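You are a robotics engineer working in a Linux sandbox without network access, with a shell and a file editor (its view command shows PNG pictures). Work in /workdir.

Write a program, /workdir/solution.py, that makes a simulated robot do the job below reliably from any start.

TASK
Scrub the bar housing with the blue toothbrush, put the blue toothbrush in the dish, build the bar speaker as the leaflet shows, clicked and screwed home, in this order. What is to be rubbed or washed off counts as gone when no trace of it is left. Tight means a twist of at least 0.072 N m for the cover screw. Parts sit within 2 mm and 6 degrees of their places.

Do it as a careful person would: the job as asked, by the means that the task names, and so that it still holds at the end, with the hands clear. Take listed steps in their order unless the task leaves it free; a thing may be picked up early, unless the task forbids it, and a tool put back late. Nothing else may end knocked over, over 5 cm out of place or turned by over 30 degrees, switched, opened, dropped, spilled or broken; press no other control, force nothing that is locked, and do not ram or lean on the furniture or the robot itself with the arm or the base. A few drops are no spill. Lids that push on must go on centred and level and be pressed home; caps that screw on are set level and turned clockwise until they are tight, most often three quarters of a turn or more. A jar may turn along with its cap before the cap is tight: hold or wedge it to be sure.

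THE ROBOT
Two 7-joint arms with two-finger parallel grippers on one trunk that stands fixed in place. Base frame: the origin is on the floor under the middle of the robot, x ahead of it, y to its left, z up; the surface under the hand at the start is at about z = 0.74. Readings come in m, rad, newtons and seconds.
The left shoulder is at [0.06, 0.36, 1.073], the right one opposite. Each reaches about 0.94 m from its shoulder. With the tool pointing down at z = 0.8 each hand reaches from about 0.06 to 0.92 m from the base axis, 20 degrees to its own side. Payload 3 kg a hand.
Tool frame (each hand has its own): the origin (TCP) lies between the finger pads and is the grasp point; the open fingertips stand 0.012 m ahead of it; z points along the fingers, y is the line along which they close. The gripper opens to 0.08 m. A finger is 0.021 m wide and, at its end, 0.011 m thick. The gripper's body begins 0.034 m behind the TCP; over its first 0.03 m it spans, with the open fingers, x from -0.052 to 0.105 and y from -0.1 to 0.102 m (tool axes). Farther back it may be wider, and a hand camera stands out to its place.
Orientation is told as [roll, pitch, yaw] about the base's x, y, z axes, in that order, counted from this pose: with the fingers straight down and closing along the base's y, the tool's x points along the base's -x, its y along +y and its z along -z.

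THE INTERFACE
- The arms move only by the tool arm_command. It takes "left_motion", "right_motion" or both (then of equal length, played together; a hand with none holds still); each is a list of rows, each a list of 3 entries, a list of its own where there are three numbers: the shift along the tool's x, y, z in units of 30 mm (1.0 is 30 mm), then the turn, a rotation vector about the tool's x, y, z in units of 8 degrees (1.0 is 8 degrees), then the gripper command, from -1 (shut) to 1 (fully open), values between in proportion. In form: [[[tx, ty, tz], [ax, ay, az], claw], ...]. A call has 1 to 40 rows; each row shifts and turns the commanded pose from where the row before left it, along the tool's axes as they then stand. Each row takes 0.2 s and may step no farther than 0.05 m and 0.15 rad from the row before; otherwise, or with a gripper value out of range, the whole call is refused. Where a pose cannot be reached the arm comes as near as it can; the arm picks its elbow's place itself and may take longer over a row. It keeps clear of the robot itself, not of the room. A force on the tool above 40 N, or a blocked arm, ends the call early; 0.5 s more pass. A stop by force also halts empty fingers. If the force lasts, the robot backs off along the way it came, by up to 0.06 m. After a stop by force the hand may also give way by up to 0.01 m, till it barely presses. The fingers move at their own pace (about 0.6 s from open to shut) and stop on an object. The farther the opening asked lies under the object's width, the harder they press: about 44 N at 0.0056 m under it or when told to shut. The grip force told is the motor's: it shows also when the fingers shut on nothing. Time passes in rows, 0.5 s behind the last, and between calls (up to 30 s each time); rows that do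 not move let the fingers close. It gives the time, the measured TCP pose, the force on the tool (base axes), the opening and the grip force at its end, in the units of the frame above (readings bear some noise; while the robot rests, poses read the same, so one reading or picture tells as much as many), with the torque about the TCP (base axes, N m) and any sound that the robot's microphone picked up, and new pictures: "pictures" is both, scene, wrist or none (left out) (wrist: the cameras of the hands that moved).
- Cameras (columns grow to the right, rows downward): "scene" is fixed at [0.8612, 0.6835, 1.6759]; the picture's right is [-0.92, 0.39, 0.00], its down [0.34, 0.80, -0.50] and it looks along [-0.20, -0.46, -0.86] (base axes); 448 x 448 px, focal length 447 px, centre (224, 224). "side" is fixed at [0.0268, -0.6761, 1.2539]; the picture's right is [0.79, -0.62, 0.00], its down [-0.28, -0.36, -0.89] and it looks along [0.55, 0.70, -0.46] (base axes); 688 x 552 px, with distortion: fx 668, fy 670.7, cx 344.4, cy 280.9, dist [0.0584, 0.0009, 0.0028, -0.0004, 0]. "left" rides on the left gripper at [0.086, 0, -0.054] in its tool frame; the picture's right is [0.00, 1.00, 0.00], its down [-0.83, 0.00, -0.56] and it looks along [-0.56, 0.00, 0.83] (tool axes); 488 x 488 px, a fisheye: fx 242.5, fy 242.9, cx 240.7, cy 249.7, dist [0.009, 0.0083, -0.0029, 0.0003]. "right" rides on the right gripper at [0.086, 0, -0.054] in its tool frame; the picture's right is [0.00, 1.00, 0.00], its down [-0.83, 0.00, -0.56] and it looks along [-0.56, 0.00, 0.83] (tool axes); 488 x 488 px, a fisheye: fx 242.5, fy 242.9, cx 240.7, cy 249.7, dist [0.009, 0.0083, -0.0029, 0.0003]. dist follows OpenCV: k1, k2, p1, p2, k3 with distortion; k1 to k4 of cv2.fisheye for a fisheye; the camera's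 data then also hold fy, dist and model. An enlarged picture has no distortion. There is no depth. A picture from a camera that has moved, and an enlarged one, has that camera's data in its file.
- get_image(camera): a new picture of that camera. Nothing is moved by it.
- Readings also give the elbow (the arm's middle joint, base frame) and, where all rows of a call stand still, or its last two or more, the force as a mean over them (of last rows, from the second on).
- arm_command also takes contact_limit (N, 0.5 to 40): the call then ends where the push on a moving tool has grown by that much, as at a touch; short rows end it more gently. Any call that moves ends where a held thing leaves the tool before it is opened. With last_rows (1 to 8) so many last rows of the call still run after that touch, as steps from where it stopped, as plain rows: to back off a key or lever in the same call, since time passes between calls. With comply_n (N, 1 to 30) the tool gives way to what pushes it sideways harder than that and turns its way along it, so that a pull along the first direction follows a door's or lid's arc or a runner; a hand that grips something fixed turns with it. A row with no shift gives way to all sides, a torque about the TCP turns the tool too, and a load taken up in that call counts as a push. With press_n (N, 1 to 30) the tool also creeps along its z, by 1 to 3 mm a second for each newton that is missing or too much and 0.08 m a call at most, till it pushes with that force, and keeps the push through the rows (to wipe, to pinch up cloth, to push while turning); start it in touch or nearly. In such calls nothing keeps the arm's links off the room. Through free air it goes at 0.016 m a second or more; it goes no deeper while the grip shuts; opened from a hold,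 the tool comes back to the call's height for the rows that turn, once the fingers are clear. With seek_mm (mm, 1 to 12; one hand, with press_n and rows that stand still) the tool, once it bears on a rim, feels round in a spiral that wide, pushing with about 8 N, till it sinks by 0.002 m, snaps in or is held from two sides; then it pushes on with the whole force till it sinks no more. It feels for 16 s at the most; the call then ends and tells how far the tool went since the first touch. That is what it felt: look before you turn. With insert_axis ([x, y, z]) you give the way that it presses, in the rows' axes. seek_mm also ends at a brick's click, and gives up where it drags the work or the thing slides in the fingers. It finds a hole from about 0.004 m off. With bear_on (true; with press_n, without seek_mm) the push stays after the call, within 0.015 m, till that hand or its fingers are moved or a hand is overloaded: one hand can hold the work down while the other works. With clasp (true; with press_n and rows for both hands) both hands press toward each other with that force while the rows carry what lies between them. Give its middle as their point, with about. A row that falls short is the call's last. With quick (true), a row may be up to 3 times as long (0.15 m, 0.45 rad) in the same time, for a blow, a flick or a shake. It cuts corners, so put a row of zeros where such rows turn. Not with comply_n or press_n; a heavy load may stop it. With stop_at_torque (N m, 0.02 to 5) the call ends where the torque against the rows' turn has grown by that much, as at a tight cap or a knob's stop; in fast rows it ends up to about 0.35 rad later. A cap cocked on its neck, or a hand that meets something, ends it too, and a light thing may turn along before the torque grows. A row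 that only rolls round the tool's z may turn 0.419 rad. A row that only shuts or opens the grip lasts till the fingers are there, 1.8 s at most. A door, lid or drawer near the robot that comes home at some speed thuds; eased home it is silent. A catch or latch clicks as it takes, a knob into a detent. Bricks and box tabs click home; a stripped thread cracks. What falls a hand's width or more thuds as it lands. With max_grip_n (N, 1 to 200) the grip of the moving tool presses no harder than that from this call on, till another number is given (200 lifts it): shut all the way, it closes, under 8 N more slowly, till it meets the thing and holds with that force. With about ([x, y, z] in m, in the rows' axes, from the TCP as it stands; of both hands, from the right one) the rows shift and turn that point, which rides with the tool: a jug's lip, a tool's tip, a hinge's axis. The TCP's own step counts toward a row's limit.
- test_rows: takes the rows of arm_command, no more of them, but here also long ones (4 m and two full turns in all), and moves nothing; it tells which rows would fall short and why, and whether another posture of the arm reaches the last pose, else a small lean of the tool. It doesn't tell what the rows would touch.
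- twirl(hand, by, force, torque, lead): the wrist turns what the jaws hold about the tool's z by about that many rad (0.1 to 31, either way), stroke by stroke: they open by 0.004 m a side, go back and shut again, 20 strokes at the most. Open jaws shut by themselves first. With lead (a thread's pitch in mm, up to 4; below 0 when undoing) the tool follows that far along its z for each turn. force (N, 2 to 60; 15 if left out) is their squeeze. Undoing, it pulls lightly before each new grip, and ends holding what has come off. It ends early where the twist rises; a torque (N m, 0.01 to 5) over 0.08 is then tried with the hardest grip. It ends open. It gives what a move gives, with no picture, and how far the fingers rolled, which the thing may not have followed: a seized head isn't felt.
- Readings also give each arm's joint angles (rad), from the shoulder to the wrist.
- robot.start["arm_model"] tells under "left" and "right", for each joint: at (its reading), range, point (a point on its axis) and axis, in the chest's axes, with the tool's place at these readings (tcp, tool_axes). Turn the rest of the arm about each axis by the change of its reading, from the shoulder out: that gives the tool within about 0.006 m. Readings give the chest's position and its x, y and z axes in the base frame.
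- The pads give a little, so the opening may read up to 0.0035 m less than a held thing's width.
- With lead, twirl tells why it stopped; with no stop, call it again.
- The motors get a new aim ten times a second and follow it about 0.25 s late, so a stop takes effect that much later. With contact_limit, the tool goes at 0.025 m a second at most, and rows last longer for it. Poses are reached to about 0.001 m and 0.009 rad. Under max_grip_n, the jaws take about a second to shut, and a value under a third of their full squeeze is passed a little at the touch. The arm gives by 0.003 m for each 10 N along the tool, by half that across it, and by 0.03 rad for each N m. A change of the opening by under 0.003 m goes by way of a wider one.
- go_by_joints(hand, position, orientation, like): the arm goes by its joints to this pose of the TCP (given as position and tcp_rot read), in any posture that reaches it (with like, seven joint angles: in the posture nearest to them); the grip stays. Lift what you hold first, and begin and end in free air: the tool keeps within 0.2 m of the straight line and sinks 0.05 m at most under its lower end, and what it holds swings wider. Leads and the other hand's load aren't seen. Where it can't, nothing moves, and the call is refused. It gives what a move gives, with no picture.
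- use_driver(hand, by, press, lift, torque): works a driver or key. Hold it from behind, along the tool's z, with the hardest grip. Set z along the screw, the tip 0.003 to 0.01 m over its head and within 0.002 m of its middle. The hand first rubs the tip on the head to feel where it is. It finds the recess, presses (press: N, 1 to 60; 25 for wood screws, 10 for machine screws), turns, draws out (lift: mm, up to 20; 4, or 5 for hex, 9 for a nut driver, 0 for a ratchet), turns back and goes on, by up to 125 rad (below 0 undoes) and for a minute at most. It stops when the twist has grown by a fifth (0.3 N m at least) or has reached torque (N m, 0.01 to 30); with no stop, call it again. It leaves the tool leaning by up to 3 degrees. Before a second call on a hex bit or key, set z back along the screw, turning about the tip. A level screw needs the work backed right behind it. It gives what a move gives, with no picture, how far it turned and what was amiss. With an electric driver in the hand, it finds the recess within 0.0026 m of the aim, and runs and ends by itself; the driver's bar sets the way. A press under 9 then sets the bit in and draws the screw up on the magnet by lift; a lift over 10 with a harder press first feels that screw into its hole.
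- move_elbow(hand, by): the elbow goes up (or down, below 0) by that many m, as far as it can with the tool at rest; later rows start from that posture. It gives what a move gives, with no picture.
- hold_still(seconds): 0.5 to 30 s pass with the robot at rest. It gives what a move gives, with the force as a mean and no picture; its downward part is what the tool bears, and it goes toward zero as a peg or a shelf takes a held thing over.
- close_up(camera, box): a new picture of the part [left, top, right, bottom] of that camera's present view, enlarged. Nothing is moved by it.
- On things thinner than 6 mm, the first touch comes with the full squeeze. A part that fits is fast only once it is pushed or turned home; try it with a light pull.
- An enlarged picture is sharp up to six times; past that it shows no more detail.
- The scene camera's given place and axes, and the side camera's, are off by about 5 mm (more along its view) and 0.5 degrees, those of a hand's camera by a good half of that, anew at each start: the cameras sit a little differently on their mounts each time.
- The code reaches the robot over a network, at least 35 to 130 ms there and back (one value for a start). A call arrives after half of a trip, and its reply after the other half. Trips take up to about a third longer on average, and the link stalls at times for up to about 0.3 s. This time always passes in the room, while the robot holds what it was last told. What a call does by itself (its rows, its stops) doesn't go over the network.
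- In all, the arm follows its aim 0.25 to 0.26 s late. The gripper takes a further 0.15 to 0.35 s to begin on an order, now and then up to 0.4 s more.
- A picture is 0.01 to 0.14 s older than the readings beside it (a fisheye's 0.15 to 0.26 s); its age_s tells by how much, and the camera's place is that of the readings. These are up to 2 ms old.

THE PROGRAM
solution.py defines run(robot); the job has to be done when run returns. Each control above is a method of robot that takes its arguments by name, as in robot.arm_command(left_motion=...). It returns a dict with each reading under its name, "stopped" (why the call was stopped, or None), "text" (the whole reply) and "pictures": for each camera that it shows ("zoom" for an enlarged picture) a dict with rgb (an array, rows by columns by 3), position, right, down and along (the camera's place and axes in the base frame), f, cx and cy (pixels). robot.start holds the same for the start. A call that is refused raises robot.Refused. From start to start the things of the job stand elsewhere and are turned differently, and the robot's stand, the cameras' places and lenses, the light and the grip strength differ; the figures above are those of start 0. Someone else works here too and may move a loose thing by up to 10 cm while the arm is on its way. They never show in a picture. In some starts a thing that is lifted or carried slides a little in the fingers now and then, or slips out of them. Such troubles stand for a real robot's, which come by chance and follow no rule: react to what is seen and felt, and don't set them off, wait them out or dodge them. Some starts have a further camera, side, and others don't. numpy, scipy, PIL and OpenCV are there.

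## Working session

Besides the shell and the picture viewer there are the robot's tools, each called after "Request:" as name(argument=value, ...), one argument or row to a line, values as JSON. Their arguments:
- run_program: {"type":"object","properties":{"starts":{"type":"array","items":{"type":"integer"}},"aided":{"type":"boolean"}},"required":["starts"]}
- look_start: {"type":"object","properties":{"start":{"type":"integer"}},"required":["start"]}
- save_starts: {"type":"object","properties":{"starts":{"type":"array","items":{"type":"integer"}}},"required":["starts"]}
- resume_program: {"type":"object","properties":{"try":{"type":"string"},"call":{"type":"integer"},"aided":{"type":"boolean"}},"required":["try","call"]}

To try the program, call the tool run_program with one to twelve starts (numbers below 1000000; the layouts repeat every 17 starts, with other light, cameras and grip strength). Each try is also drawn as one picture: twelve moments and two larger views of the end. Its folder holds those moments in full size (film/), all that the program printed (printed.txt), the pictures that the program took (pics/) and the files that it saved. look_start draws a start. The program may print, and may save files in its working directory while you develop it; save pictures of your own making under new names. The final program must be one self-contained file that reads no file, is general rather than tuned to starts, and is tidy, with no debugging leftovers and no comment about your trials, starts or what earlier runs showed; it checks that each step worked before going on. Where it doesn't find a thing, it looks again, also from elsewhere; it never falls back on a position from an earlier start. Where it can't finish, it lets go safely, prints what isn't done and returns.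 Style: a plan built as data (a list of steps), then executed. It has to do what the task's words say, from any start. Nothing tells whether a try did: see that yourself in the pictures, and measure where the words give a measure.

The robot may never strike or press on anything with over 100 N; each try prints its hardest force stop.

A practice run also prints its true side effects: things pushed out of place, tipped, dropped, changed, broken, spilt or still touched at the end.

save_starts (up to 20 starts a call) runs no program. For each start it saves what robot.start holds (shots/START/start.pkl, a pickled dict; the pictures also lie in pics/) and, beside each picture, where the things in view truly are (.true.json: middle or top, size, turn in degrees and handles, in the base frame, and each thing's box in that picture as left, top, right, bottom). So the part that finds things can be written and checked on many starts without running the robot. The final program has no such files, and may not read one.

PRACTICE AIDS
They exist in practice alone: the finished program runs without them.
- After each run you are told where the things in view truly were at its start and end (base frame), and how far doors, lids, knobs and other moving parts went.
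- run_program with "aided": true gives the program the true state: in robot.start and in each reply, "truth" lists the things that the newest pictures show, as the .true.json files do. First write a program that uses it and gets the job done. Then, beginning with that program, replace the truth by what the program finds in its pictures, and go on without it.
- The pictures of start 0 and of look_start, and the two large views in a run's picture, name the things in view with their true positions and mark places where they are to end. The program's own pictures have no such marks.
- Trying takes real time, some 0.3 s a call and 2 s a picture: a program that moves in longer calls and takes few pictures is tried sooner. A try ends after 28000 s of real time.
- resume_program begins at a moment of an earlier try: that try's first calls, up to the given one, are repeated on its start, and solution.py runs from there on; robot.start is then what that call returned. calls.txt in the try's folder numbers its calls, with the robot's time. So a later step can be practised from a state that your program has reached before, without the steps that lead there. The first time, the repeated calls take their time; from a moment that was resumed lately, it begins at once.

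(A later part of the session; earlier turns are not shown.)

```bash
cd /workdir; cat src/3_relief.py src/4_vision.py
```

```text
# ---------------------------------------------------------------------------------------------------------------------
# The bench seen from above

class Grid:
    """Square cells over a level rectangle: rows run along x, columns along y."""

    def __init__(self, low, high, cell):
        self.low, self.cell = np.array(low[:2], float), cell
        self.size = tuple(np.ceil((np.array(high[:2]) - self.low) / cell).astype(int) + 1)

    def places(self, z=0.0):
        x, y = (np.indices(self.size) * self.cell) + self.low[:, None, None]
        return np.stack([x, y, np.broadcast_to(z, self.size)], -1)

    def index(self, points):
        cells = np.clip(np.rint((points[..., :2] - self.low) / self.cell), 0, np.subtract(self.size, 1)).astype(int)
        return cells[..., 0], cells[..., 1]

    def disc(self, radius):
        steps = np.arange(-int(radius / self.cell), int(radius / self.cell) + 1) * self.cell
        return (np.hypot(*np.meshgrid(steps, steps)) <= radius + 0.2 * self.cell).astype(np.uint8)


class Relief:
    """The heights and colours of the bodies' upper sides. What stays above it can come and go vertically."""

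    def __init__(self, bodies, grid, ground=TABLE):
        self.grid, self.widened = grid, {}
        self.heights, self.colours = np.full(grid.size, ground, np.float32), np.full(grid.size, "", "U8")
        places = grid.places()
        for body in bodies:
            for solid in body.shape.solids:
                rows, columns = grid.index(carried(body.pose, solid.corners))
                window = np.s_[rows.min():rows.max() + 1, columns.min():columns.max() + 1]
                planes = solid.planes @ inv(body.pose)
                steep = np.where(np.abs(planes[:, 2]) < 1e-4, 1e-4, planes[:, 2])
                levels = -(places[window][..., :2] @ planes[:, :2].T + planes[:, 3]) / steep
                top = levels[..., steep > 0].min(-1)
                higher = (top >= levels[..., steep < 0].max(-1)) & (top > self.heights[window])
                self.heights[window][higher], self.colours[window][higher] = top[higher], solid.colour or ""

    def under(self, points, margin=0.0):
        """The greatest height within the margin of each point."""
        if margin not in self.widened:
            self.widened[margin] = cv2.dilate(self.heights, self.grid.disc(margin))
        return self.widened[margin][self.grid.index(points)]

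    def headroom(self, points, margin=0.0):
        return (points[..., 2] - self.under(points, margin)).min(-1)


def around(point, half, cell):
    return Grid(np.subtract(point[:2], half), np.add(point[:2], half), cell)
# ---------------------------------------------------------------------------------------------------------------------
# Seeing

def sample(image, pixels):
    """The image's values at these pixels."""
    rows = pixels.reshape(-1, pixels.shape[-2], 2).astype(np.float32)
    values = cv2.remap(image, rows, None, cv2.INTER_LINEAR, borderMode=cv2.BORDER_REPLICATE)
    return values.reshape(pixels.shape[:-1] + image.shape[2:])


def blurred(image, sigma):
    return cv2.GaussianBlur(image, (0, 0), sigma)


def tints(rgb):
    """Red and blue against green, and brightness, as logarithms."""
    red, green, blue = np.moveaxis(np.log(rgb + 8), -1, 0)
    return np.stack([red - green, blue - green, (red + green + blue) / 3], -1)


def likeness(tint, colour):
    """How well tints, told against the mat's, suit a colour: from 0 to 1."""
    low, high = np.array(COLOURS[colour], np.float32).T
    beyond = np.maximum(np.maximum(low - tint, tint - high), 0) / np.float32([0.035, 0.035, 0.15])
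    return np.exp(-(beyond ** 2).sum(-1))


def mat_tint(rgb):
    """The tint of the bluish mat that fills much of this picture."""
    tint = tints(blurred(rgb.astype(np.float32), 1.5))[::3, ::3].reshape(-1, 3)
    tint = tint[tint[:, 1] - tint[:, 0] > 0.12]
    middle = np.median(tint, 0)
    for _ in range(5):
        middle = np.median(tint[norm(tint[:, :2] - middle[:2], axis=1) < 0.05], 0)
    return middle


@dataclass
class Eye:
    """A hand's camera: where it sits on the tool, and the tint that the table's mat has in its pictures."""
    mount: np.ndarray
    mat: np.ndarray = None


class View:
    """An enlarged picture, with the pose and the opening of the hand that took it."""

    def __init__(self, picture, eye, tool, opening):
        self.eye, self.tool, self.hand = eye, tool, hand_bodies(tool, opening)
        self.rgb = picture["rgb"].astype(np.float32)
        self.focal, self.centre = picture["f"], np.array([picture["cx"], picture["cy"]]) - 0.5
        self.size = np.array(self.rgb.shape[1::-1])
        self.maps = {}

    @property
    def camera(self):
        return self.tool @ self.eye.mount

    def project(self, points):
        """The pixels of the points, and the picture's scale there in pixels per mm."""
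        local = carried(inv(self.camera), points)
        scale = self.focal / np.maximum(local[..., 2], 1)
        return local[..., :2] * scale[..., None] + self.centre, scale

    def shows(self, points, others=()):
        """Which points are in the picture, not hidden by the hand or by the other bodies."""
        pixels = self.project(points)[0]
        seen = ((pixels > 3) & (pixels < self.size - 4)).all(1)
        for body in [*self.hand, *others]:
            if seen.any():
                seen[seen] = ~body.hides(points[seen], self.camera[:3, 3])
        return seen

    @cached_property
    def tint(self):
        return tints(blurred(self.rgb, 1.0)) - self.eye.mat

    @cached_property
    def slopes(self):
        """Per pixel: the squared colour gradient, in units of a faint edge, as a vector of twice its angle."""
        smooth = blurred(self.rgb, 1.1)
        across, down = np.gradient(smooth, axis=1), np.gradient(smooth, axis=0)
        slopes = np.stack([(across ** 2 - down ** 2).sum(2), 2 * (across * down).sum(2)], -1)
        slopes /= blurred(smooth.mean(2), 2)[..., None] + 30
        return slopes / (12 * np.quantile(norm(slopes, axis=2), 0.35) + 0.03)

    def edge_map(self, sigma):
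        sigma = round(max(sigma, 1))
        if sigma not in self.maps:
            size = norm(self.slopes, axis=2, keepdims=True)
            self.maps[sigma] = blurred(self.slopes / (size + 2 * np.sqrt(size) + 1e-6), sigma) * max(sigma / 2, 1)
        return self.maps[sigma]

    def colour_map(self, colour):
        if colour not in self.maps:
            self.maps[colour] = likeness(self.tint, colour)
        return self.maps[colour]

    def outline(self, body, others, spacing=5):
        """The body's edge samples that this view shows: points, directions, and lengths in pixels."""
        points, directions, left, right, lengths, crease, lot = body.shape.edges
        to_eye = carried(inv(body.pose), self.camera[:3, 3]) - points
        front, back = (to_eye * left).sum(1) > 0, (to_eye * right).sum(1) > 0
        placed = carried(body.pose, points)
        pixels, scale = self.project(placed)
        lengths = lengths * scale * norm(np.cross(unit(to_eye), directions), axis=1)
        kept = np.flatnonzero(((front != back) | (front & crease)) & (lot < lengths / spacing))
        kept = kept[self.shows(placed[kept], [body, *others])]
        return points[kept], directions[kept], np.maximum(lengths[kept], spacing)

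    def crossings(self, points, directions):
        """Pixels and scale of edge samples, and the direction across the edge in the picture."""
        pixels, scale = self.project(points)
        along = unit(self.project(points + 0.1 * directions)[0] - pixels)
        return pixels, scale, along[:, ::-1] * (1, -1)

    def nearest_edges(self, pixels, across, window):
        """The offset of the likeliest edge across each sample, in pixels, and its strength from 0 to 1."""
        steps = np.arange(-np.ceil(2.5 * window) - 1, np.ceil(2.5 * window) + 2)
        slopes = sample(self.slopes, pixels[:, None] + across[:, None] * steps[:, None])
        profile = np.sqrt(np.maximum((slopes * doubled(across)[:, None]).sum(-1), 0))
        before, here, after = profile[:, :-2], profile[:, 1:-1], profile[:, 2:]
        strength = here ** 2 / (here ** 2 + here + 1) * ((here >= before) & (here >= after))
        offsets = steps[1:-1] + (after - before) / np.maximum(4 * here - 2 * before - 2 * after, 1e-6)
        best = np.arange(len(pixels)), (strength * np.exp(-(steps[1:-1] / window) ** 2 / 2)).argmax(1)
        return np.where(strength[best] > 0, offsets[best], 0), strength[best]

    def colour_match(self, body, poses, others):
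        """Per pose, the summed likeness of the skin samples that this view shows; and how many those are."""
        points, normals, owner = body.shape.skin
        placed = carried(body.pose, points)
        facing = (unit(self.camera[:3, 3] - placed) * (normals @ body.pose[:3, :3].T)).sum(1)
        kept = np.flatnonzero(facing > np.maximum(2 * lots(len(points), 4)[:, 3], 0.2))
        kept = kept[self.shows(placed[kept], [body, *others])]
        colours = np.array([solid.colour or "" for solid in body.shape.solids])[owner[kept]]
        total = np.zeros(len(poses))
        for colour in set(colours) - {""}:
            pixels = self.project(carried(poses, points[kept[colours == colour]]))[0]
            total += sample(self.colour_map(colour), pixels).sum(1)
        return total, (colours != "").sum()


def doubled(directions):
    x, y = directions.T
    return np.c_[x * x - y * y, 2 * x * y]


@dataclass
class Guess:
    """Where a body may be: near its pose, shifted along and turned about the axes of `pivot` by about `spread`."""
    body: Body
    spread: tuple
    pivot: np.ndarray = None
    odds: float = 1.0  # below 1 for an unusual way to lie
    floor: float = 0.0  # no corner can be lower

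    def __post_init__(self):
        self.spread = np.array(self.spread, float)
        if self.pivot is None:
            self.pivot = frame(self.body.middle)

    def poses(self, changes):
        return self.pivot @ nudged(np.eye(4), changes) @ inv(self.pivot) @ self.body.pose


@dataclass(eq=False)
class Fit:
    """A measured body; `edges` and `colour` tell from 0 to 1 how well the pictures bear it out."""
    body: Body
    edges: float = 0.0
    colour: float = 0.0
    seen: float = 0.0
    odds: float = 1.0

    @property
    def quality(self):
        return self.edges * (0.3 + 0.7 * self.colour) * self.odds

    @property
    def good(self):
        return self.seen > 60 and self.quality > self.body.kind.least


def scan(guess, views, others, centre=np.zeros(6), share=2.0, count=500):
    """Try many changes within that share of the guess's spread; returns the best score and change, and their step."""
    travel = share * guess.spread * np.r_[1, 1, 1, [np.radians(guess.body.shape.radius)] * 3]
    step = 0.6 * max(np.prod(1 + 1.5 * travel) / count, 1) ** (1 / max((travel > 1).sum(), 1))
    changes = centre + ((lots(count, 6) + 0.5) % 1 * 2 - 1) * share * guess.spread
    poses = guess.poses(changes)
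    body = replace(guess.body, pose=poses[0])
    edges, colours, lengths, skin = np.zeros(count), np.zeros(count), 1e-6, 1e-6
    for view in views:
        scale = min(view.project(body.middle)[1], 15)
        points, directions, weights = view.outline(body, others, np.clip(body.shape.radius * scale / 10, 4, 20))
        if len(points):
            across = view.crossings(carried(body.pose, points), directions @ body.pose[:3, :3].T)[2]
            found = sample(view.edge_map(step * scale), view.project(carried(poses, points))[0])
            edges, lengths = edges + (found * doubled(across)).sum(-1) @ weights, lengths + weights.sum()
            total, samples = view.colour_match(body, poses, others)
            colours, skin = colours + total, skin + samples
    scores = edges / lengths + 0.5 * colours / skin
    return scores.max(), changes[scores.argmax()], step


def refine(guess, views, others, change=np.zeros(6), window=1.0, eye=None):
    """Draw the body's edges onto the pictures' edges. With `eye`, that camera's mount is corrected as well."""
    spreads = np.r_[guess.spread, MOUNT_SPREAD if eye else np.zeros(6)] + 1e-4
    state, mount = np.r_[change, np.zeros(6)], eye and eye.mount
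    for step, share in enumerate([1, 1, 0.7, 0.5, 0.35, 0.25, 0.25]):
        body = replace(guess.body, pose=guess.poses(state[:6]))
        if step in (0, 3):
            outlines = [(view, *view.outline(body, others)) for view in views]
        rows = [edge_equations(view, body, guess.pivot, *outline, window * share)
                for view, *outline in outlines if len(outline[0])]
        if not rows:
            return Fit(body)
        jacobian, misses, strengths, lengths, blurs = map(np.concatenate, zip(*rows))
        delta = np.zeros(12)
        for _ in range(4):
            left = misses - jacobian @ delta
            weights = strengths * lengths / 40 / blurs ** 2 / (1 + (left / np.maximum(blurs, window * share / 2)) ** 2)
            delta = np.linalg.solve((jacobian.T * weights) @ jacobian + np.diag(spreads ** -2),
                                    (jacobian.T * weights) @ misses - state / spreads ** 2)
        state = state + delta
        if eye:
            eye.mount = mount @ nudged(np.eye(4), state[6:])
    body = replace(guess.body, pose=guess.poses(state[:6]))
    support = strengths * np.exp(-((misses - jacobian @ delta) / blurs) ** 2 / 8)
    totals, samples = zip(*[view.colour_match(body, body.pose[None], others) for view in views])
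    return Fit(body, support @ lengths / lengths.sum(), (sum(totals)[0] + 2) / (sum(samples) + 3), lengths.sum())


def edge_equations(view, body, pivot, points, directions, lengths, window):
    """How far each edge sample misses its edge, in mm, and how changes of the body and the camera alter that."""
    points = carried(body.pose, points)
    pixels, scale, across = view.crossings(points, directions @ body.pose[:3, :3].T)
    offsets, strengths = view.nearest_edges(pixels, across, max(window * np.median(scale), 1.2))
    camera = view.camera
    pull = np.c_[across, -((pixels - view.centre) * across).sum(1) / view.focal] @ camera[:3, :3].T
    columns = []
    for about, sign in ((pivot, 1), (camera, -1)):
        local = sign * pull @ about[:3, :3]
        columns += [local, np.radians(np.cross(carried(inv(about), points), local))]
    return np.hstack(columns), offsets / scale, strengths, lengths, np.hypot(0.5 / scale, 0.15)


def measure(guesses, views, others, tries=3):
    """The best fit among the likeliest of some guesses, each narrowed down from coarse to fine."""
    fits = [Fit(guesses[0].body)]
    scans = [(scan(guess, views, others), guess) for guess in guesses]
    scans.sort(key=lambda entry: -entry[0][0] * entry[1].odds)
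    for (_, change, step), guess in scans[:tries]:
        for share in (1, 0.5, 0.25, 0.12):
            if step > 1.2:
                _, change, step = scan(guess, views, others, change, share)
        fit = refine(guess, views, others, change, 1.5 * step)
        sunk = max(guess.floor - fit.body.corners[:, 2].min(), 0)
        fits.append(replace(fit, odds=guess.odds / (1 + (sunk / 2) ** 2)))
    return max(fits, key=lambda fit: fit.quality)


def fit_mount(body, views, others):
    """Measure a body on the table, and with it where the camera of the views sits; returns the fit and the mount."""
    eye, equations, results = views[0].eye, [], []
    eye.mount = MOUNT
    for view in views:
        point = carried(view.camera, (0, 0, 180))
        seen = measure([Guess(body, (3.5, 3.5, 4, 0, 0, 0.7), frame(point))], [view], others).body
        equations.append(np.c_[-view.camera[:3, :3], np.eye(3)[:, :2], np.radians(np.cross(UP, point - body.middle)),
                               carried(seen.pose @ inv(body.pose), point) - point])
    for system in map(np.vstack, combinations(equations, len(views) - 1)):
        *shift, x, y, yaw = np.linalg.lstsq(system[:, :-1], system[:, -1], rcond=None)[0]
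        eye.mount, fit = MOUNT @ frame(shift), Fit(replace(body, pose=nudged(body.pose, (x, y, 0, 0, 0, yaw))))
        for window in (2, 1):
            fit = refine(Guess(fit.body, (3, 3, 0, 0, 0, 1)), views, others, window=window, eye=eye)
        results.append((fit, eye.mount))
    return max(results, key=lambda result: result[0].edges)


def mosaic(views, colours, grid, height, others):
    """How well each cell at this height suits each colour in the views that see it best; and which cells are seen."""
    coarse = Grid(grid.low, grid.low + np.subtract(grid.size, 1) * grid.cell, max(grid.cell, 5)).places(height)
    sums, total = {colour: np.zeros(grid.size, np.float32) for colour in colours}, np.zeros(grid.size, np.float32)
    stretch = np.diag([grid.cell / max(grid.cell, 5)] * 2 + [1])
    for view in views:
        points = coarse.reshape(-1, 3)
        weights = view.shows(points, others) * unit(view.camera[:3, 3] - points)[:, 2] ** 6 * view.project(points)[1] ** 2
        if not weights.any():
            continue
        lens = np.array([[view.focal, 0, view.centre[0]], [0, view.focal, view.centre[1]], [0, 0, 1]])
        plane = np.array([[0, grid.cell, grid.low[0]], [grid.cell, 0, grid.low[1]], [0, 0, height], [0, 0, 1]])
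        weights = warped(weights.reshape(coarse.shape[:2]).astype(np.float32), stretch, grid)
        weights *= warped(np.ones(view.rgb.shape[:2], np.float32), lens @ inv(view.camera)[:3] @ plane, grid) > 0.99
        total += weights
        for colour in colours:
            sums[colour] += weights * warped(view.colour_map(colour), lens @ inv(view.camera)[:3] @ plane, grid)
    return {colour: sums[colour] / (total + 1e-6) for colour in colours}, total > 1e-4


def warped(image, to_image, grid):
    return cv2.warpPerspective(image, to_image, grid.size[::-1], flags=cv2.INTER_LINEAR | cv2.WARP_INVERSE_MAP)


def resting(kind, rest):
    """The pose in which the kind lies so on z = 0, with its middle over the origin."""
    turned = Body(kind, rest)
    return frame(-np.r_[turned.middle[:2], turned.corners[:, 2].min()]) @ rest


def spins(kind, rest):
    """Whether the kind, lying so, is the same at any yaw."""
    return kind.turns == 24 and abs(rest[2, 2]) > 0.99


def sightings(kind, views, area, others, floor, count):
    """The places at which the colours suit the kind as seen from above, best first, as (score, x, y, yaw, rest)."""
    size = kind.shape.radius
    grid = Grid(area[0] - size - 8, area[1] + size + 8, max(1.0, size / 30))
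    within = ((grid.places()[..., :2] > area[0]) & (grid.places()[..., :2] < area[1])).all(-1)
    relief = Relief(others, grid)
    taken = (relief.under(grid.places(), 2.5) > floor + 3) | (relief.heights < floor - 3)
    tall = [body for body in others if body.corners[:, 2].max() > floor + 10]
    found = []
    for rest in kind.rests:
        span = (-kind.swing, kind.swing) if kind.swing else (0, 180 if kind.turns == 2 else 360)
        yaws = [0] if spins(kind, rest) else np.arange(*span, np.clip(700 / size, 3, 30))
        patch = around((0, 0), grid.cell * np.ceil((size + 6) / grid.cell + 2), grid.cell)
        tops = [Relief([Body(kind, pose(yaw=yaw) @ resting(kind, rest))], patch, 0) for yaw in yaws]
        for top in tops:
            top.colours[top.heights > 80] = ""
        colours, counts = np.unique(tops[0].colours[tops[0].colours != ""], return_counts=True)
        key = colours[counts.argmax()]
        maps, _ = mosaic(views, colours, grid, floor + 0.8 * tops[0].heights[tops[0].colours == key].mean(), tall)
        maps = {colour: np.where(taken, 0, maps[colour]) for colour in colours}
        scores = []
        for top in tops:
            inside = (top.heights > 0).astype(np.uint8)
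            ring = cv2.dilate(inside, patch.disc(4 + 2 * grid.cell)) - cv2.dilate(inside, patch.disc(grid.cell))
            kernels = {colour: (top.colours == colour) / counts.sum() for colour in colours}
            kernels[key] = kernels[key] - 0.8 * ring / ring.sum()
            scores.append(sum(cv2.filter2D(maps[colour], -1, kernels[colour].astype(np.float32)) for colour in colours))
        best, which = np.max(scores, 0) * within, np.argmax(scores, 0)
        for _ in range(count):
            cell = np.unravel_index(best.argmax(), best.shape)
            if best[cell] < 0.1:
                break
            found.append((best[cell], *(grid.low + np.array(cell) * grid.cell), yaws[which[cell]], rest))
            cv2.circle(best, cell[::-1], int(0.7 * size / grid.cell), 0, -1)
    found.sort(key=lambda entry: -entry[0])
    return [entry for k, entry in enumerate(found)
            if all(norm(np.subtract(entry[1:3], better[1:3])) > 0.3 * size for better in found[:k])]


def ways_to_lie(body, floor, loose, turn):
    """Guesses for a body whose place from above is about known: flat on the floor, or raised and leaning."""
    kind, guesses = body.kind, []
    rest = min(kind.rests, key=lambda rest: angle_between(rest[2, :3], body.pose[2, :3]))
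    odds = 1.0 if rest is kind.rests[0] else 0.9
    turn = 0 if spins(kind, rest) else turn
    for level, play, tilt, chance in [(0, 0.1, 0.1, 1), (9, 3, 0.7, 0.93), (2, 2, 9, 0.88)][:3 if kind.grip else 1]:
        start = levelled(body.pose, rest[2, :3]) if tilt < 5 else body.pose
        start = frame(np.r_[body.middle[:2] - Body(kind, start).middle[:2],
                            floor + level - Body(kind, start).corners[:, 2].min()]) @ start
        guesses.append(Guess(Body(kind, start), (loose, loose, play, tilt, tilt, turn), None, odds * chance,
                             floor + (level > 5) * 5))
    return guesses


def other_rests(body, floor):
    """Guesses for all the ways in which a small body may lie at its place, if it has several."""
    kind = body.kind
    return [Guess(Body(kind, pose(*body.middle[:2], floor, yaw=yaw) @ resting(kind, rest)),
                  (1.5, 1.5, 0.1, 0.1, 0.1, 0) if spins(kind, rest) else (1.5, 1.5, 0.3, 1.5, 1.5, 9),
                  odds=1.0 if rest is kind.rests[0] else 0.9)
            for rest in kind.rests if len(kind.rests) > 1 for yaw in ([0] if spins(kind, rest) else range(0, 360, 30))]


def levelled(start, axis):
    """The pose turned by the least that brings this axis of its own upright."""
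    turn = Rotation.align_vectors([UP], [start[:3, :3] @ axis])[0]
    return frame(start[:3, 3], turn.as_matrix() @ start[:3, :3])


def best_views(views, body, others, count=3):
    """The views that show most of the body, and most clearly."""
    points = carried(body.pose, body.shape.skin[0][::10])
    worth = [view.shows(points, [other for other in others if other.middle[2] > body.middle[2] + 10]).mean() ** 2
             * view.project(body.middle)[1] for view in views]
    return [views[k] for k in np.argsort(worth)[::-1][:count] if worth[k] > 0.02 * max(worth)]


def search(kind, views, area, others, count=1, floor=TABLE):
    """The fits of the kind in the views, best first; the search ends once `count` of them are beyond doubt."""
    fits, size = [], kind.shape.radius
    for score, x, y, yaw, rest in sightings(kind, views, area, others, floor, count + 3):
        sure = [fit for fit in fits if fit.quality > kind.least + 0.15]
        if len(sure) >= count and all(norm(fit.body.middle[:2] - (x, y)) > size for fit in sure):
            continue
        flips = [0] if kind.turns == 2 or kind.swing or kind.lookalikes or spins(kind, rest) else [0, 180]
        starts = [Body(kind, pose(x, y, floor, yaw=yaw + flip) @ resting(kind, rest)) for flip in flips]
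        loose = 1 + size / 40 + np.ptp(starts[0].corners[:, 2]) / 12
        guesses = [guess for start in starts for guess in ways_to_lie(start, floor, loose, np.clip(400 / size, 3, 12))]
        chosen = best_views(views, starts[0], others, 3 if size < 80 else 6)
        fit = measure(guesses + other_rests(starts[0], floor), chosen, others, tries=5)
        if kind.lookalikes:
            turned = [Guess(Body(kind, fit.body.pose @ pose(yaw=yaw)), (0.2, 0.2, 0.1, 0.1, 0.1, 6), odds=fit.odds)
                      for yaw in kind.lookalikes]
            fit = measure(turned, chosen, others, len(turned))
        fit.body.views, fit.odds = tuple(chosen), fit.odds * min(1, 0.5 + 0.7 * score)
        rivals = [other for other in fits if norm(other.body.middle - fit.body.middle) < size]
        if fit.seen > 60 and all(fit.quality > other.quality for other in rivals):
            fits = [other for other in fits if other not in rivals] + [fit]
    return sorted(fits, key=lambda fit: -fit.quality)


def mat_area(views, area):
    """The corners of the level rectangle that the mat covers within the area."""
    grid = Grid(*area, 3)
    mat = cv2.morphologyEx((mosaic(views, ["mat"], grid, TABLE, [])[0]["mat"] > 0.8).astype(np.uint8),
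                           cv2.MORPH_OPEN, grid.disc(9))
    cells = [np.flatnonzero(mat.sum(axis) > 0.2 * mat.sum(axis).max())[[0, -1]] for axis in (1, 0)]
    return grid.low + np.transpose(cells) * grid.cell + [[-5, 3], [5, -3]]
```

```bash
cd /workdir; cat src/5_arms.py src/6_plans.py
```

```text
# ---------------------------------------------------------------------------------------------------------------------
# The arms

DOWN = pose(pitch=180)
UPPER_ARM, FOREARM, REACH = 327, 392.5, 712
FLANGE, WRIST = 207, 88  # from the TCP back along the tool, and from there across to the wrist


class Setback(Exception):
    """Something went otherwise than planned; the step may be tried again."""


def box_skin(low, high, spacing):
    axes = [np.linspace(a, b, int(np.ceil((b - a) / spacing)) + 1) for a, b in zip(low, high)]
    points = np.stack(np.meshgrid(*axes), -1).reshape(-1, 3)
    return points[((points == low) | (points == high)).any(1)]


FINGER_SKIN = np.vstack([box_skin((-9, 0, -4), (9, 11.5, 12), 2.3), box_skin((-10.5, 0, -34), (10.5, 25, -4), 3.5)])
HAND_SKIN = np.vstack([box_skin((-22, -103, -112), (22, 103, -34), 12), box_skin((-51, -16, -80), (-27, 16, -42), 12),
                       box_skin((75, -18, -84), (111, 18, -47), 12), box_skin((22, -10, -100), (80, 10, -65), 20),
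                       box_skin((10, -75, -160), (75, -10, -115), 22),
                       *(circle(44, z) for z in range(-210, -100, 25))])
HAND_CORNERS = np.vstack([box_skin((-22, -103, -112), (22, 103, -34), 300), box_skin((75, -18, -84), (111, 18, -47), 300)])
FOREARM_BALL = np.vstack([circle(58, 0), circle(50, -29), circle(29, -50)[::2], [(0, 0, -58)]])


def fingers(opening):
    finger = FINGER_SKIN + (0, opening / 2, 0)
    return np.vstack([finger, finger * (1, -1, 1)])


class Arm:
    """One arm with its camera. `load` is the body that it holds, and `hold` that body's pose in the tool's frame."""

    def __init__(self, robot, name):
        start = robot.start
        chest = frame(1000 * np.array(start["chest position"]), np.transpose(start["chest axes"]))
        self.robot, self.name, self.reading = robot, name, start
        self.shoulder = carried(chest, 1000 * np.array(start["arm_model"][name]["point"][0]))
        self.side = np.sign(self.shoulder[1])
        self.lens = {key: start["pictures"][name][key] for key in ("f", "cx", "cy")}
        self.eye = Eye(MOUNT, mat_tint(start["pictures"][name]["rgb"]))
        self.claw, self.load, self.hold = 1.0, None, None
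        self.origin = None  # the tool's pose where the load was taken
        self.clicked = False  # whether the load was heard to snap in, and not to pop out again
        self.aim = self.tool  # the pose that the arm is told to hold; it follows in steps of 1 mm and half a degree

    def read(self, what):
        return np.array(self.reading[f"{self.name}_{what}"])

    @property
    def tool(self):
        return frame(1000 * self.read("position"), Rotation.from_euler("xyz", self.read("tcp_rot")).as_matrix()) @ DOWN

    @property
    def opening(self):
        return 1000 * float(self.read("opening"))

    @property
    def yaw(self):
        return np.degrees(np.arctan2(-self.tool[0, 1], self.tool[1, 1]))

    def posture(self, tools):
        """For each tool pose, with the elbow up: the wrist, the elbow, and the last joint's turn from its middle."""
        along = tools[..., :3, 2]
        flange, elbow = tools[..., :3, 3] - FLANGE * along, self.shoulder
        for _ in range(3):
            outward = unit(np.cross(along, np.cross(flange - elbow, along)))
            wrist = flange - WRIST * outward
            span, ahead = norm(wrist - self.shoulder, axis=-1, keepdims=True), unit(wrist - self.shoulder)
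            foot = np.clip((span ** 2 + UPPER_ARM ** 2 - FOREARM ** 2) / (2 * span), -UPPER_ARM, UPPER_ARM)
            elbow = self.shoulder + foot * ahead + np.sqrt(UPPER_ARM ** 2 - foot ** 2) * unit(UP - ahead * ahead[..., 2:])
        twist = np.degrees(np.arctan2(*(-(outward * tools[..., :3, axis]).sum(-1) for axis in (1, 0))))
        return wrist, elbow, (twist + 45 * self.side + 180) % 360 - 180

    def strain(self, tools):
        """What each tool pose costs in reach and in the last joint's turn; infinite where the arm cannot take it."""
        wrist, _, twist = self.posture(tools)
        spare = REACH - norm(wrist - self.shoulder, axis=-1)
        cost = np.maximum(25 - spare, 0) / 8 + np.maximum(np.abs(twist) - 130, 0) / 10
        return np.where((spare > 0) & (np.abs(twist) < 154), cost, np.inf)

    def bulk(self, tools):
        """Points on the hand's body, the camera, the wrist and the forearm, for each tool pose."""
        wrist, elbow, _ = self.posture(tools)
        centres = wrist[..., None, :] + (elbow - wrist)[..., None, :] * np.linspace(0, 0.6, 7)[:, None]
        forearm = (centres[..., None, :] + FOREARM_BALL).reshape(tools.shape[:-2] + (-1, 3))
        return np.concatenate([carried(tools, HAND_SKIN), forearm], axis=-2)

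    def tips(self, tools):
        """Points on the fingers and on what they hold, for each tool pose."""
        held = [carried(self.hold, np.vstack([self.load.shape.skin[0], self.load.shape.corners]))] if self.load else []
        return carried(tools, np.vstack([fingers(self.opening), *held]))

    def way_to(self, goal):
        """Closely spaced poses from here to the goal; the hand turns the way round that its last joint allows."""
        ends = np.array([self.aim, goal])
        swings = np.array([Rotation.align_vectors([end[:3, 2]], [-UP])[0].as_rotvec(degrees=True) for end in ends])
        level = Rotation.from_rotvec(-swings, degrees=True).as_matrix() @ ends[:, :3, :3]
        yaws, twists = np.degrees(np.arctan2(-level[:, 0, 1], level[:, 1, 1])), self.posture(ends)[2]
        yaws[1] -= 360 * np.round((np.diff(yaws) - np.diff(twists))[0] / 360)
        stops = np.c_[ends[:, :3, 3], swings, yaws]
        count = int(np.abs(np.diff(stops, axis=0) / (33, 33, 33, 6, 6, 6, 8)).max()) + 2
        return np.array([nudged(pose(yaw=stop[6]) @ DOWN, stop[:6]) for stop in np.linspace(*stops, count)])

    def call(self, control, **arguments):
        try:
            self.reading = getattr(self.robot, control)(**arguments)
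        except self.robot.Refused as refusal:
            raise Setback(f"the robot refused: {refusal}") from refusal
        for sound in re.findall("snap|pop", " ".join(re.findall("^heard: .*", self.reading["text"], re.MULTILINE))):
            self.clicked = sound == "snap"
        if self.load:
            kind, self.load.pose = self.load.kind, self.tool @ self.hold
            if self.opening < kind.grip.width / 3 or "left the" in (self.reading["stopped"] or ""):
                self.open(kind.grip.width + 2)
                raise Setback(f"the {kind.name} slipped out of the fingers")

    def command(self, rows, **options):
        """Play rows of shifts and turns in the tool's axes; returns whether a touch ended them."""
        rows = [[list(np.divide(row[:3], 30)), list(np.divide(row[3:], 8)), self.claw] for row in rows]
        for first in range(0, len(rows), 40):
            self.call("arm_command", **{f"{self.name}_motion": rows[first:first + 40]}, **options)
            stopped = self.reading["stopped"] or ""
            if "as much as was asked" in stopped or (stopped and "seek_mm" in options):
                return True
            if stopped or "out of reach" in self.reading["text"]:
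                raise Setback(f"the {self.name} arm did not get through: {stopped or 'out of reach'}")
        return False

    def follow(self, poses, step=45, rest=0, **options):
        """Go through the poses in straight lines, then wait for `rest` rows; returns whether a touch came first."""
        rows, poses = [], [self.aim, *poses]
        for here, there in zip(poses, poses[1:]):
            change = change_between(here, there)
            count = int(max(norm(change[:3]) / step, norm(change[3:]) / 8.3)) + 1
            rows += [(change.reshape(2, 3) @ axes).ravel() / count
                     for axes in nudged(here, np.outer(np.arange(count) / count, change))[:, :3, :3]]
        try:
            touched = self.command(rows + [np.zeros(6)] * rest, **options)
        finally:
            self.aim = self.tool
        miss = change_between(poses[-1], self.tool)
        if not touched and "press_n" not in options and norm(miss[3:]) < 0.8:
            trust = 0.5 if norm(poses[-1][:3, 3] - poses[0][:3, 3]) < 30 and norm(miss[:3]) < 2.5 else 0.85
            self.aim = frame(trust * miss[:3]) @ poses[-1]
        return touched

    def rise(self, height):
        self.follow([raised(self.aim, height)])

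    def feel_down(self, goal, step=2, limit=3):
        """Go slowly to the goal; returns whether a touch came first."""
        return self.follow([goal], step, contact_limit=limit)

    def line_up(self, goal, point):
        """Go over the goal at the present height; returns the goal, shifted so that this point of the tool's frame
        gets to its place although the hand is turned a little otherwise than it is told."""
        self.follow([raised(goal, self.aim[2, 3] - goal[2, 3])], rest=1)
        return frame((goal - self.tool)[:3, :3] @ point) @ goal

    def press(self, force, poses=(), step=7, rest=8, **options):
        """Push straight down with the force, while going through the poses."""
        self.follow(poses, step, rest, press_n=force, insert_axis=list(-self.tool[2, :3]), **options)

    def ease(self):
        """Take back a push that lasts."""
        self.call("hold_still", seconds=0.5)
        force = self.read("force")
        if norm(force) > 2.5:
            self.follow([frame(force * (0.15, 0.15, 0.35)) @ self.aim])
            self.aim = self.tool

    def open(self, width):
        self.claw, self.load = min(width / 40 - 1, 1), None
        self.command([np.zeros(6)])

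    def shut(self, force):
        self.claw = -1
        self.command([np.zeros(6)], max_grip_n=force)
        self.call("hold_still", seconds=0.5)

    def picture(self, point, size):
        """An enlarged picture, about `size` across, around the point."""
        self.call("hold_still", seconds=1.0)
        local = carried(inv(self.tool @ self.eye.mount), point)
        pixel = self.lens["f"] * np.arctan2(norm(local[:2]), local[2]) * unit(local[:2])
        half = int(np.clip(self.lens["f"] * np.arctan(size / 2 / norm(local)), 40, 150))
        u, v = np.clip(pixel + (self.lens["cx"], self.lens["cy"]), half + 1, 486 - half).astype(int).tolist()
        picture = self.robot.close_up(camera=self.name, box=[u - half, v - half, u + half, v + half])["pictures"]["zoom"]
        axes = np.transpose([picture[axis] for axis in ("right", "down", "along")]) @ MOUNT[:3, :3].T
        return View(picture, self.eye, frame(self.tool[:3, 3], Rotation.from_matrix(axes).as_matrix()), self.opening)
# ---------------------------------------------------------------------------------------------------------------------
# Choosing where to look from and how to take hold

BENCH = Grid((150, -850), (1250, 850), 2)
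FINGER_ROOM = dict(sides=[(0.5, 7), (1.5, 3), (3, 0)], least=0, enough=2.5)
BULK_ROOM = dict(sides=[(7, 6), (12, 2), (20, 0)], least=3, enough=10)
ROLL_COST = 0.7  # per degree
GAPS = [(5, 0), (2.5, 1.5)]  # between an open finger and the thing, and what so little costs


def tightness(relief, points, sides, least, enough):
    """The cost of the room beside and below each set of points; infinite where there is less than the least below."""
    rooms = np.array([relief.headroom(points, side) for side, _ in sides])
    costs = 4 * (np.maximum(enough - rooms, 0) / (enough - least)) ** 2 + [[cost] for _, cost in sides]
    return np.where(rooms > least, costs, np.inf).min(0)


def slant(tools):
    return angle_between(tools[..., :3, 2], -UP)


class Site:
    """A place for the hand to work at. `litter` tells the heights of whatever else may lie there."""

    def __init__(self, bodies, point, litter):
        self.bench, self.close, self.litter = Relief(bodies, BENCH), Relief(bodies, around(point, 120, 0.5)), litter

    def admits(self, tools, opening):
        """A quick test of tool poses, by the corners of the hand and of the fingertips."""
        tips = [(x, y * (opening / 2 + out), 12) for x in (-9, 9) for y in SIGNS for out in (0, 11.5)]
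        return (self.bench.headroom(carried(tools, HAND_CORNERS), 7) > BULK_ROOM["least"]) & \
            (self.close.headroom(carried(tools, tips), 0.5) > FINGER_ROOM["least"])

    def cost(self, arm, tools, opening):
        tips, bulk = carried(tools, fingers(opening)), arm.bulk(tools)
        cluttered = (self.litter.headroom(tips) < 0) | (self.litter.headroom(bulk, 6) < 0)
        return tightness(self.close, tips, **FINGER_ROOM) + tightness(self.bench, bulk, **BULK_ROOM) + 6 * cluttered


@dataclass
class Goals:
    """Poses of which any will do for a thing, with what each costs."""
    poses: np.ndarray
    costs: np.ndarray

    def ease(self, arm, grips, twists):
        """The tool poses for each grip and goal, and their costs in open space."""
        tools = self.poses @ grips[..., None, :, :]
        turning = np.abs(arm.posture(tools)[2] - twists[..., None]) / 200
        return tools, self.costs + arm.strain(tools) + slant(tools) / 12 + turning

    def best(self, arm, grip, twist, opening, site):
        """The cost and the pose of the goal that is easiest with this grip."""
        tools, costs = self.ease(arm, grip, np.array(twist))
        within = np.isfinite(costs) & site.admits(tools, opening)
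        costs[~within] = np.inf
        if within.any():
            costs[within] += site.cost(arm, tools[within], opening)
        return costs.min(), self.poses[costs.argmin()]


@dataclass
class Grasp:
    """The tool's pose in the thing's frame, and the opening for coming down."""
    grip: np.ndarray = None
    opening: float = 0
    cost: float = 40


@cache
def grips_of(kind, roll):
    """All the tool's poses on the kind that are rolled so far to the side about the pads' touch, and their costs."""
    grip = kind.grip
    tilts = grip.tilts + (60, -60, 75, -75, 90, -90) * (len(kind.rests) > 1)
    choices = np.array([(*top, *rest) for top, *rest in product(grip.tops, grip.yaws, tilts, grip.bites,
                                                                (0, 3.5, -3.5, 6.5, -6.5))])
    tops, (yaws, tilts, bites, offsets) = choices[:, :3], choices[:, 3:].T
    touches, pads = np.tile(np.eye(4), (2, len(choices), 1, 1))
    touches[:, :3, :3] = Rotation.from_euler("ZY", np.c_[yaws, tilts + 180], degrees=True).as_matrix()
    touches[:, :3, 3], pads[:, :3, 3] = tops - np.outer(bites / 2, UP), np.c_[offsets, 0 * bites, bites / 2 - 12]
    costs = 4 * (1 - bites / grip.bites[0]) + (offsets / 4) ** 2 + norm(tops - grip.tops[0], axis=1) / 20
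    return touches @ pose(roll=roll) @ pads, costs + ROLL_COST * abs(roll)


def best_grasp(arm, body, site, goals, goal_site, shunned=()):
    """The cheapest grasp with which the arm can take the body and bring it to one of the goals, or None."""
    best, width = Grasp(), body.kind.grip.width
    for roll in (0, 5, -5, 10, -10, 15, -15):
        if ROLL_COST * abs(roll) >= best.cost:
            break
        grips, costs = grips_of(body.kind, roll)
        tools = body.pose @ grips
        twists = arm.posture(tools)[2]
        costs = costs + arm.strain(tools) + slant(tools) / 12 + np.abs(twists) / 200
        costs += 5 * np.any([norm(tools[:, :3, :3] - tool[:3, :3], axis=(1, 2)) < 0.4 for tool in shunned], axis=0)
        near = (costs < best.cost) & np.any([site.admits(tools, width + 2 * gap) for gap, _ in GAPS], axis=0)
        bounds = np.full(len(costs), np.inf)  # the costs in open space
        bounds[near] = costs[near] + goals.ease(arm, grips[near], twists[near])[1].min(-1)
        for picks in np.array_split(np.argsort(bounds), len(bounds) // 30 + 1):
            picks = picks[bounds[picks] < best.cost]
            if not len(picks):
                break
            rooms = np.array([site.cost(arm, tools[picks], width + 2 * gap) + cost for gap, cost in GAPS])
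            for pick, room, which in zip(picks, rooms.min(0), rooms.argmin(0)):
                if bounds[pick] + room < best.cost:
                    cost = costs[pick] + room + goals.best(arm, grips[pick], twists[pick], width, goal_site)[0]
                    if cost < best.cost:
                        best = Grasp(grips[pick], width + 2 * GAPS[which][0], cost)
    return best if best.opening else None


def vantage(arm, point, distance, yaw, lean, relief, bodies):
    """A tool pose from which the camera sees the point, about from that distance and yaw, and leaning so far."""
    sights = (8,) if arm.load else (24, 8)  # between the fingers' direction and the line of sight
    choices = np.array(list(product(range(0, 360, 15), (0, 15, 30), (0, 40, 90, 160), sights)))
    tools = np.array([frame(point) @ pose(pitch=-lean - more, yaw=yaw + turn) @ pose(z=distance + back, pitch=sight)
                      @ DOWN @ frame(-MOUNT[:3, 3]) for turn, more, back, sight in choices])
    costs = np.abs((choices[:, 0] + 180) % 360 - 180) / 70 + choices[:, 1:] @ (0.15, 0.02, -0.02)
    costs += 2 * arm.strain(tools)
    best, least = None, np.inf
    for k in np.argsort(costs):
        if costs[k] >= least:
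            break
        if min(relief.headroom(points, 20) for points in (arm.tips(tools[k]), arm.bulk(tools[k]))) > 15:
            marks = circle(6, 4) + point
            hidden = np.any([body.hides(marks, carried(tools[k], MOUNT[:3, 3])) for body in bodies] or [[0]], axis=0)
            if costs[k] + 12 * hidden.mean() < least:
                best, least = tools[k], costs[k] + 12 * hidden.mean()
    if best is None:
        raise Setback(f"the {arm.name} hand finds no place to look from")
    return best


def arched(heights):
    """The lowest arch that stays above these heights."""
    steps = np.arange(len(heights))
    return np.max([np.interp(steps, ends, heights[list(ends)], -np.inf, -np.inf) for ends in combinations(steps, 2)], 0)
```

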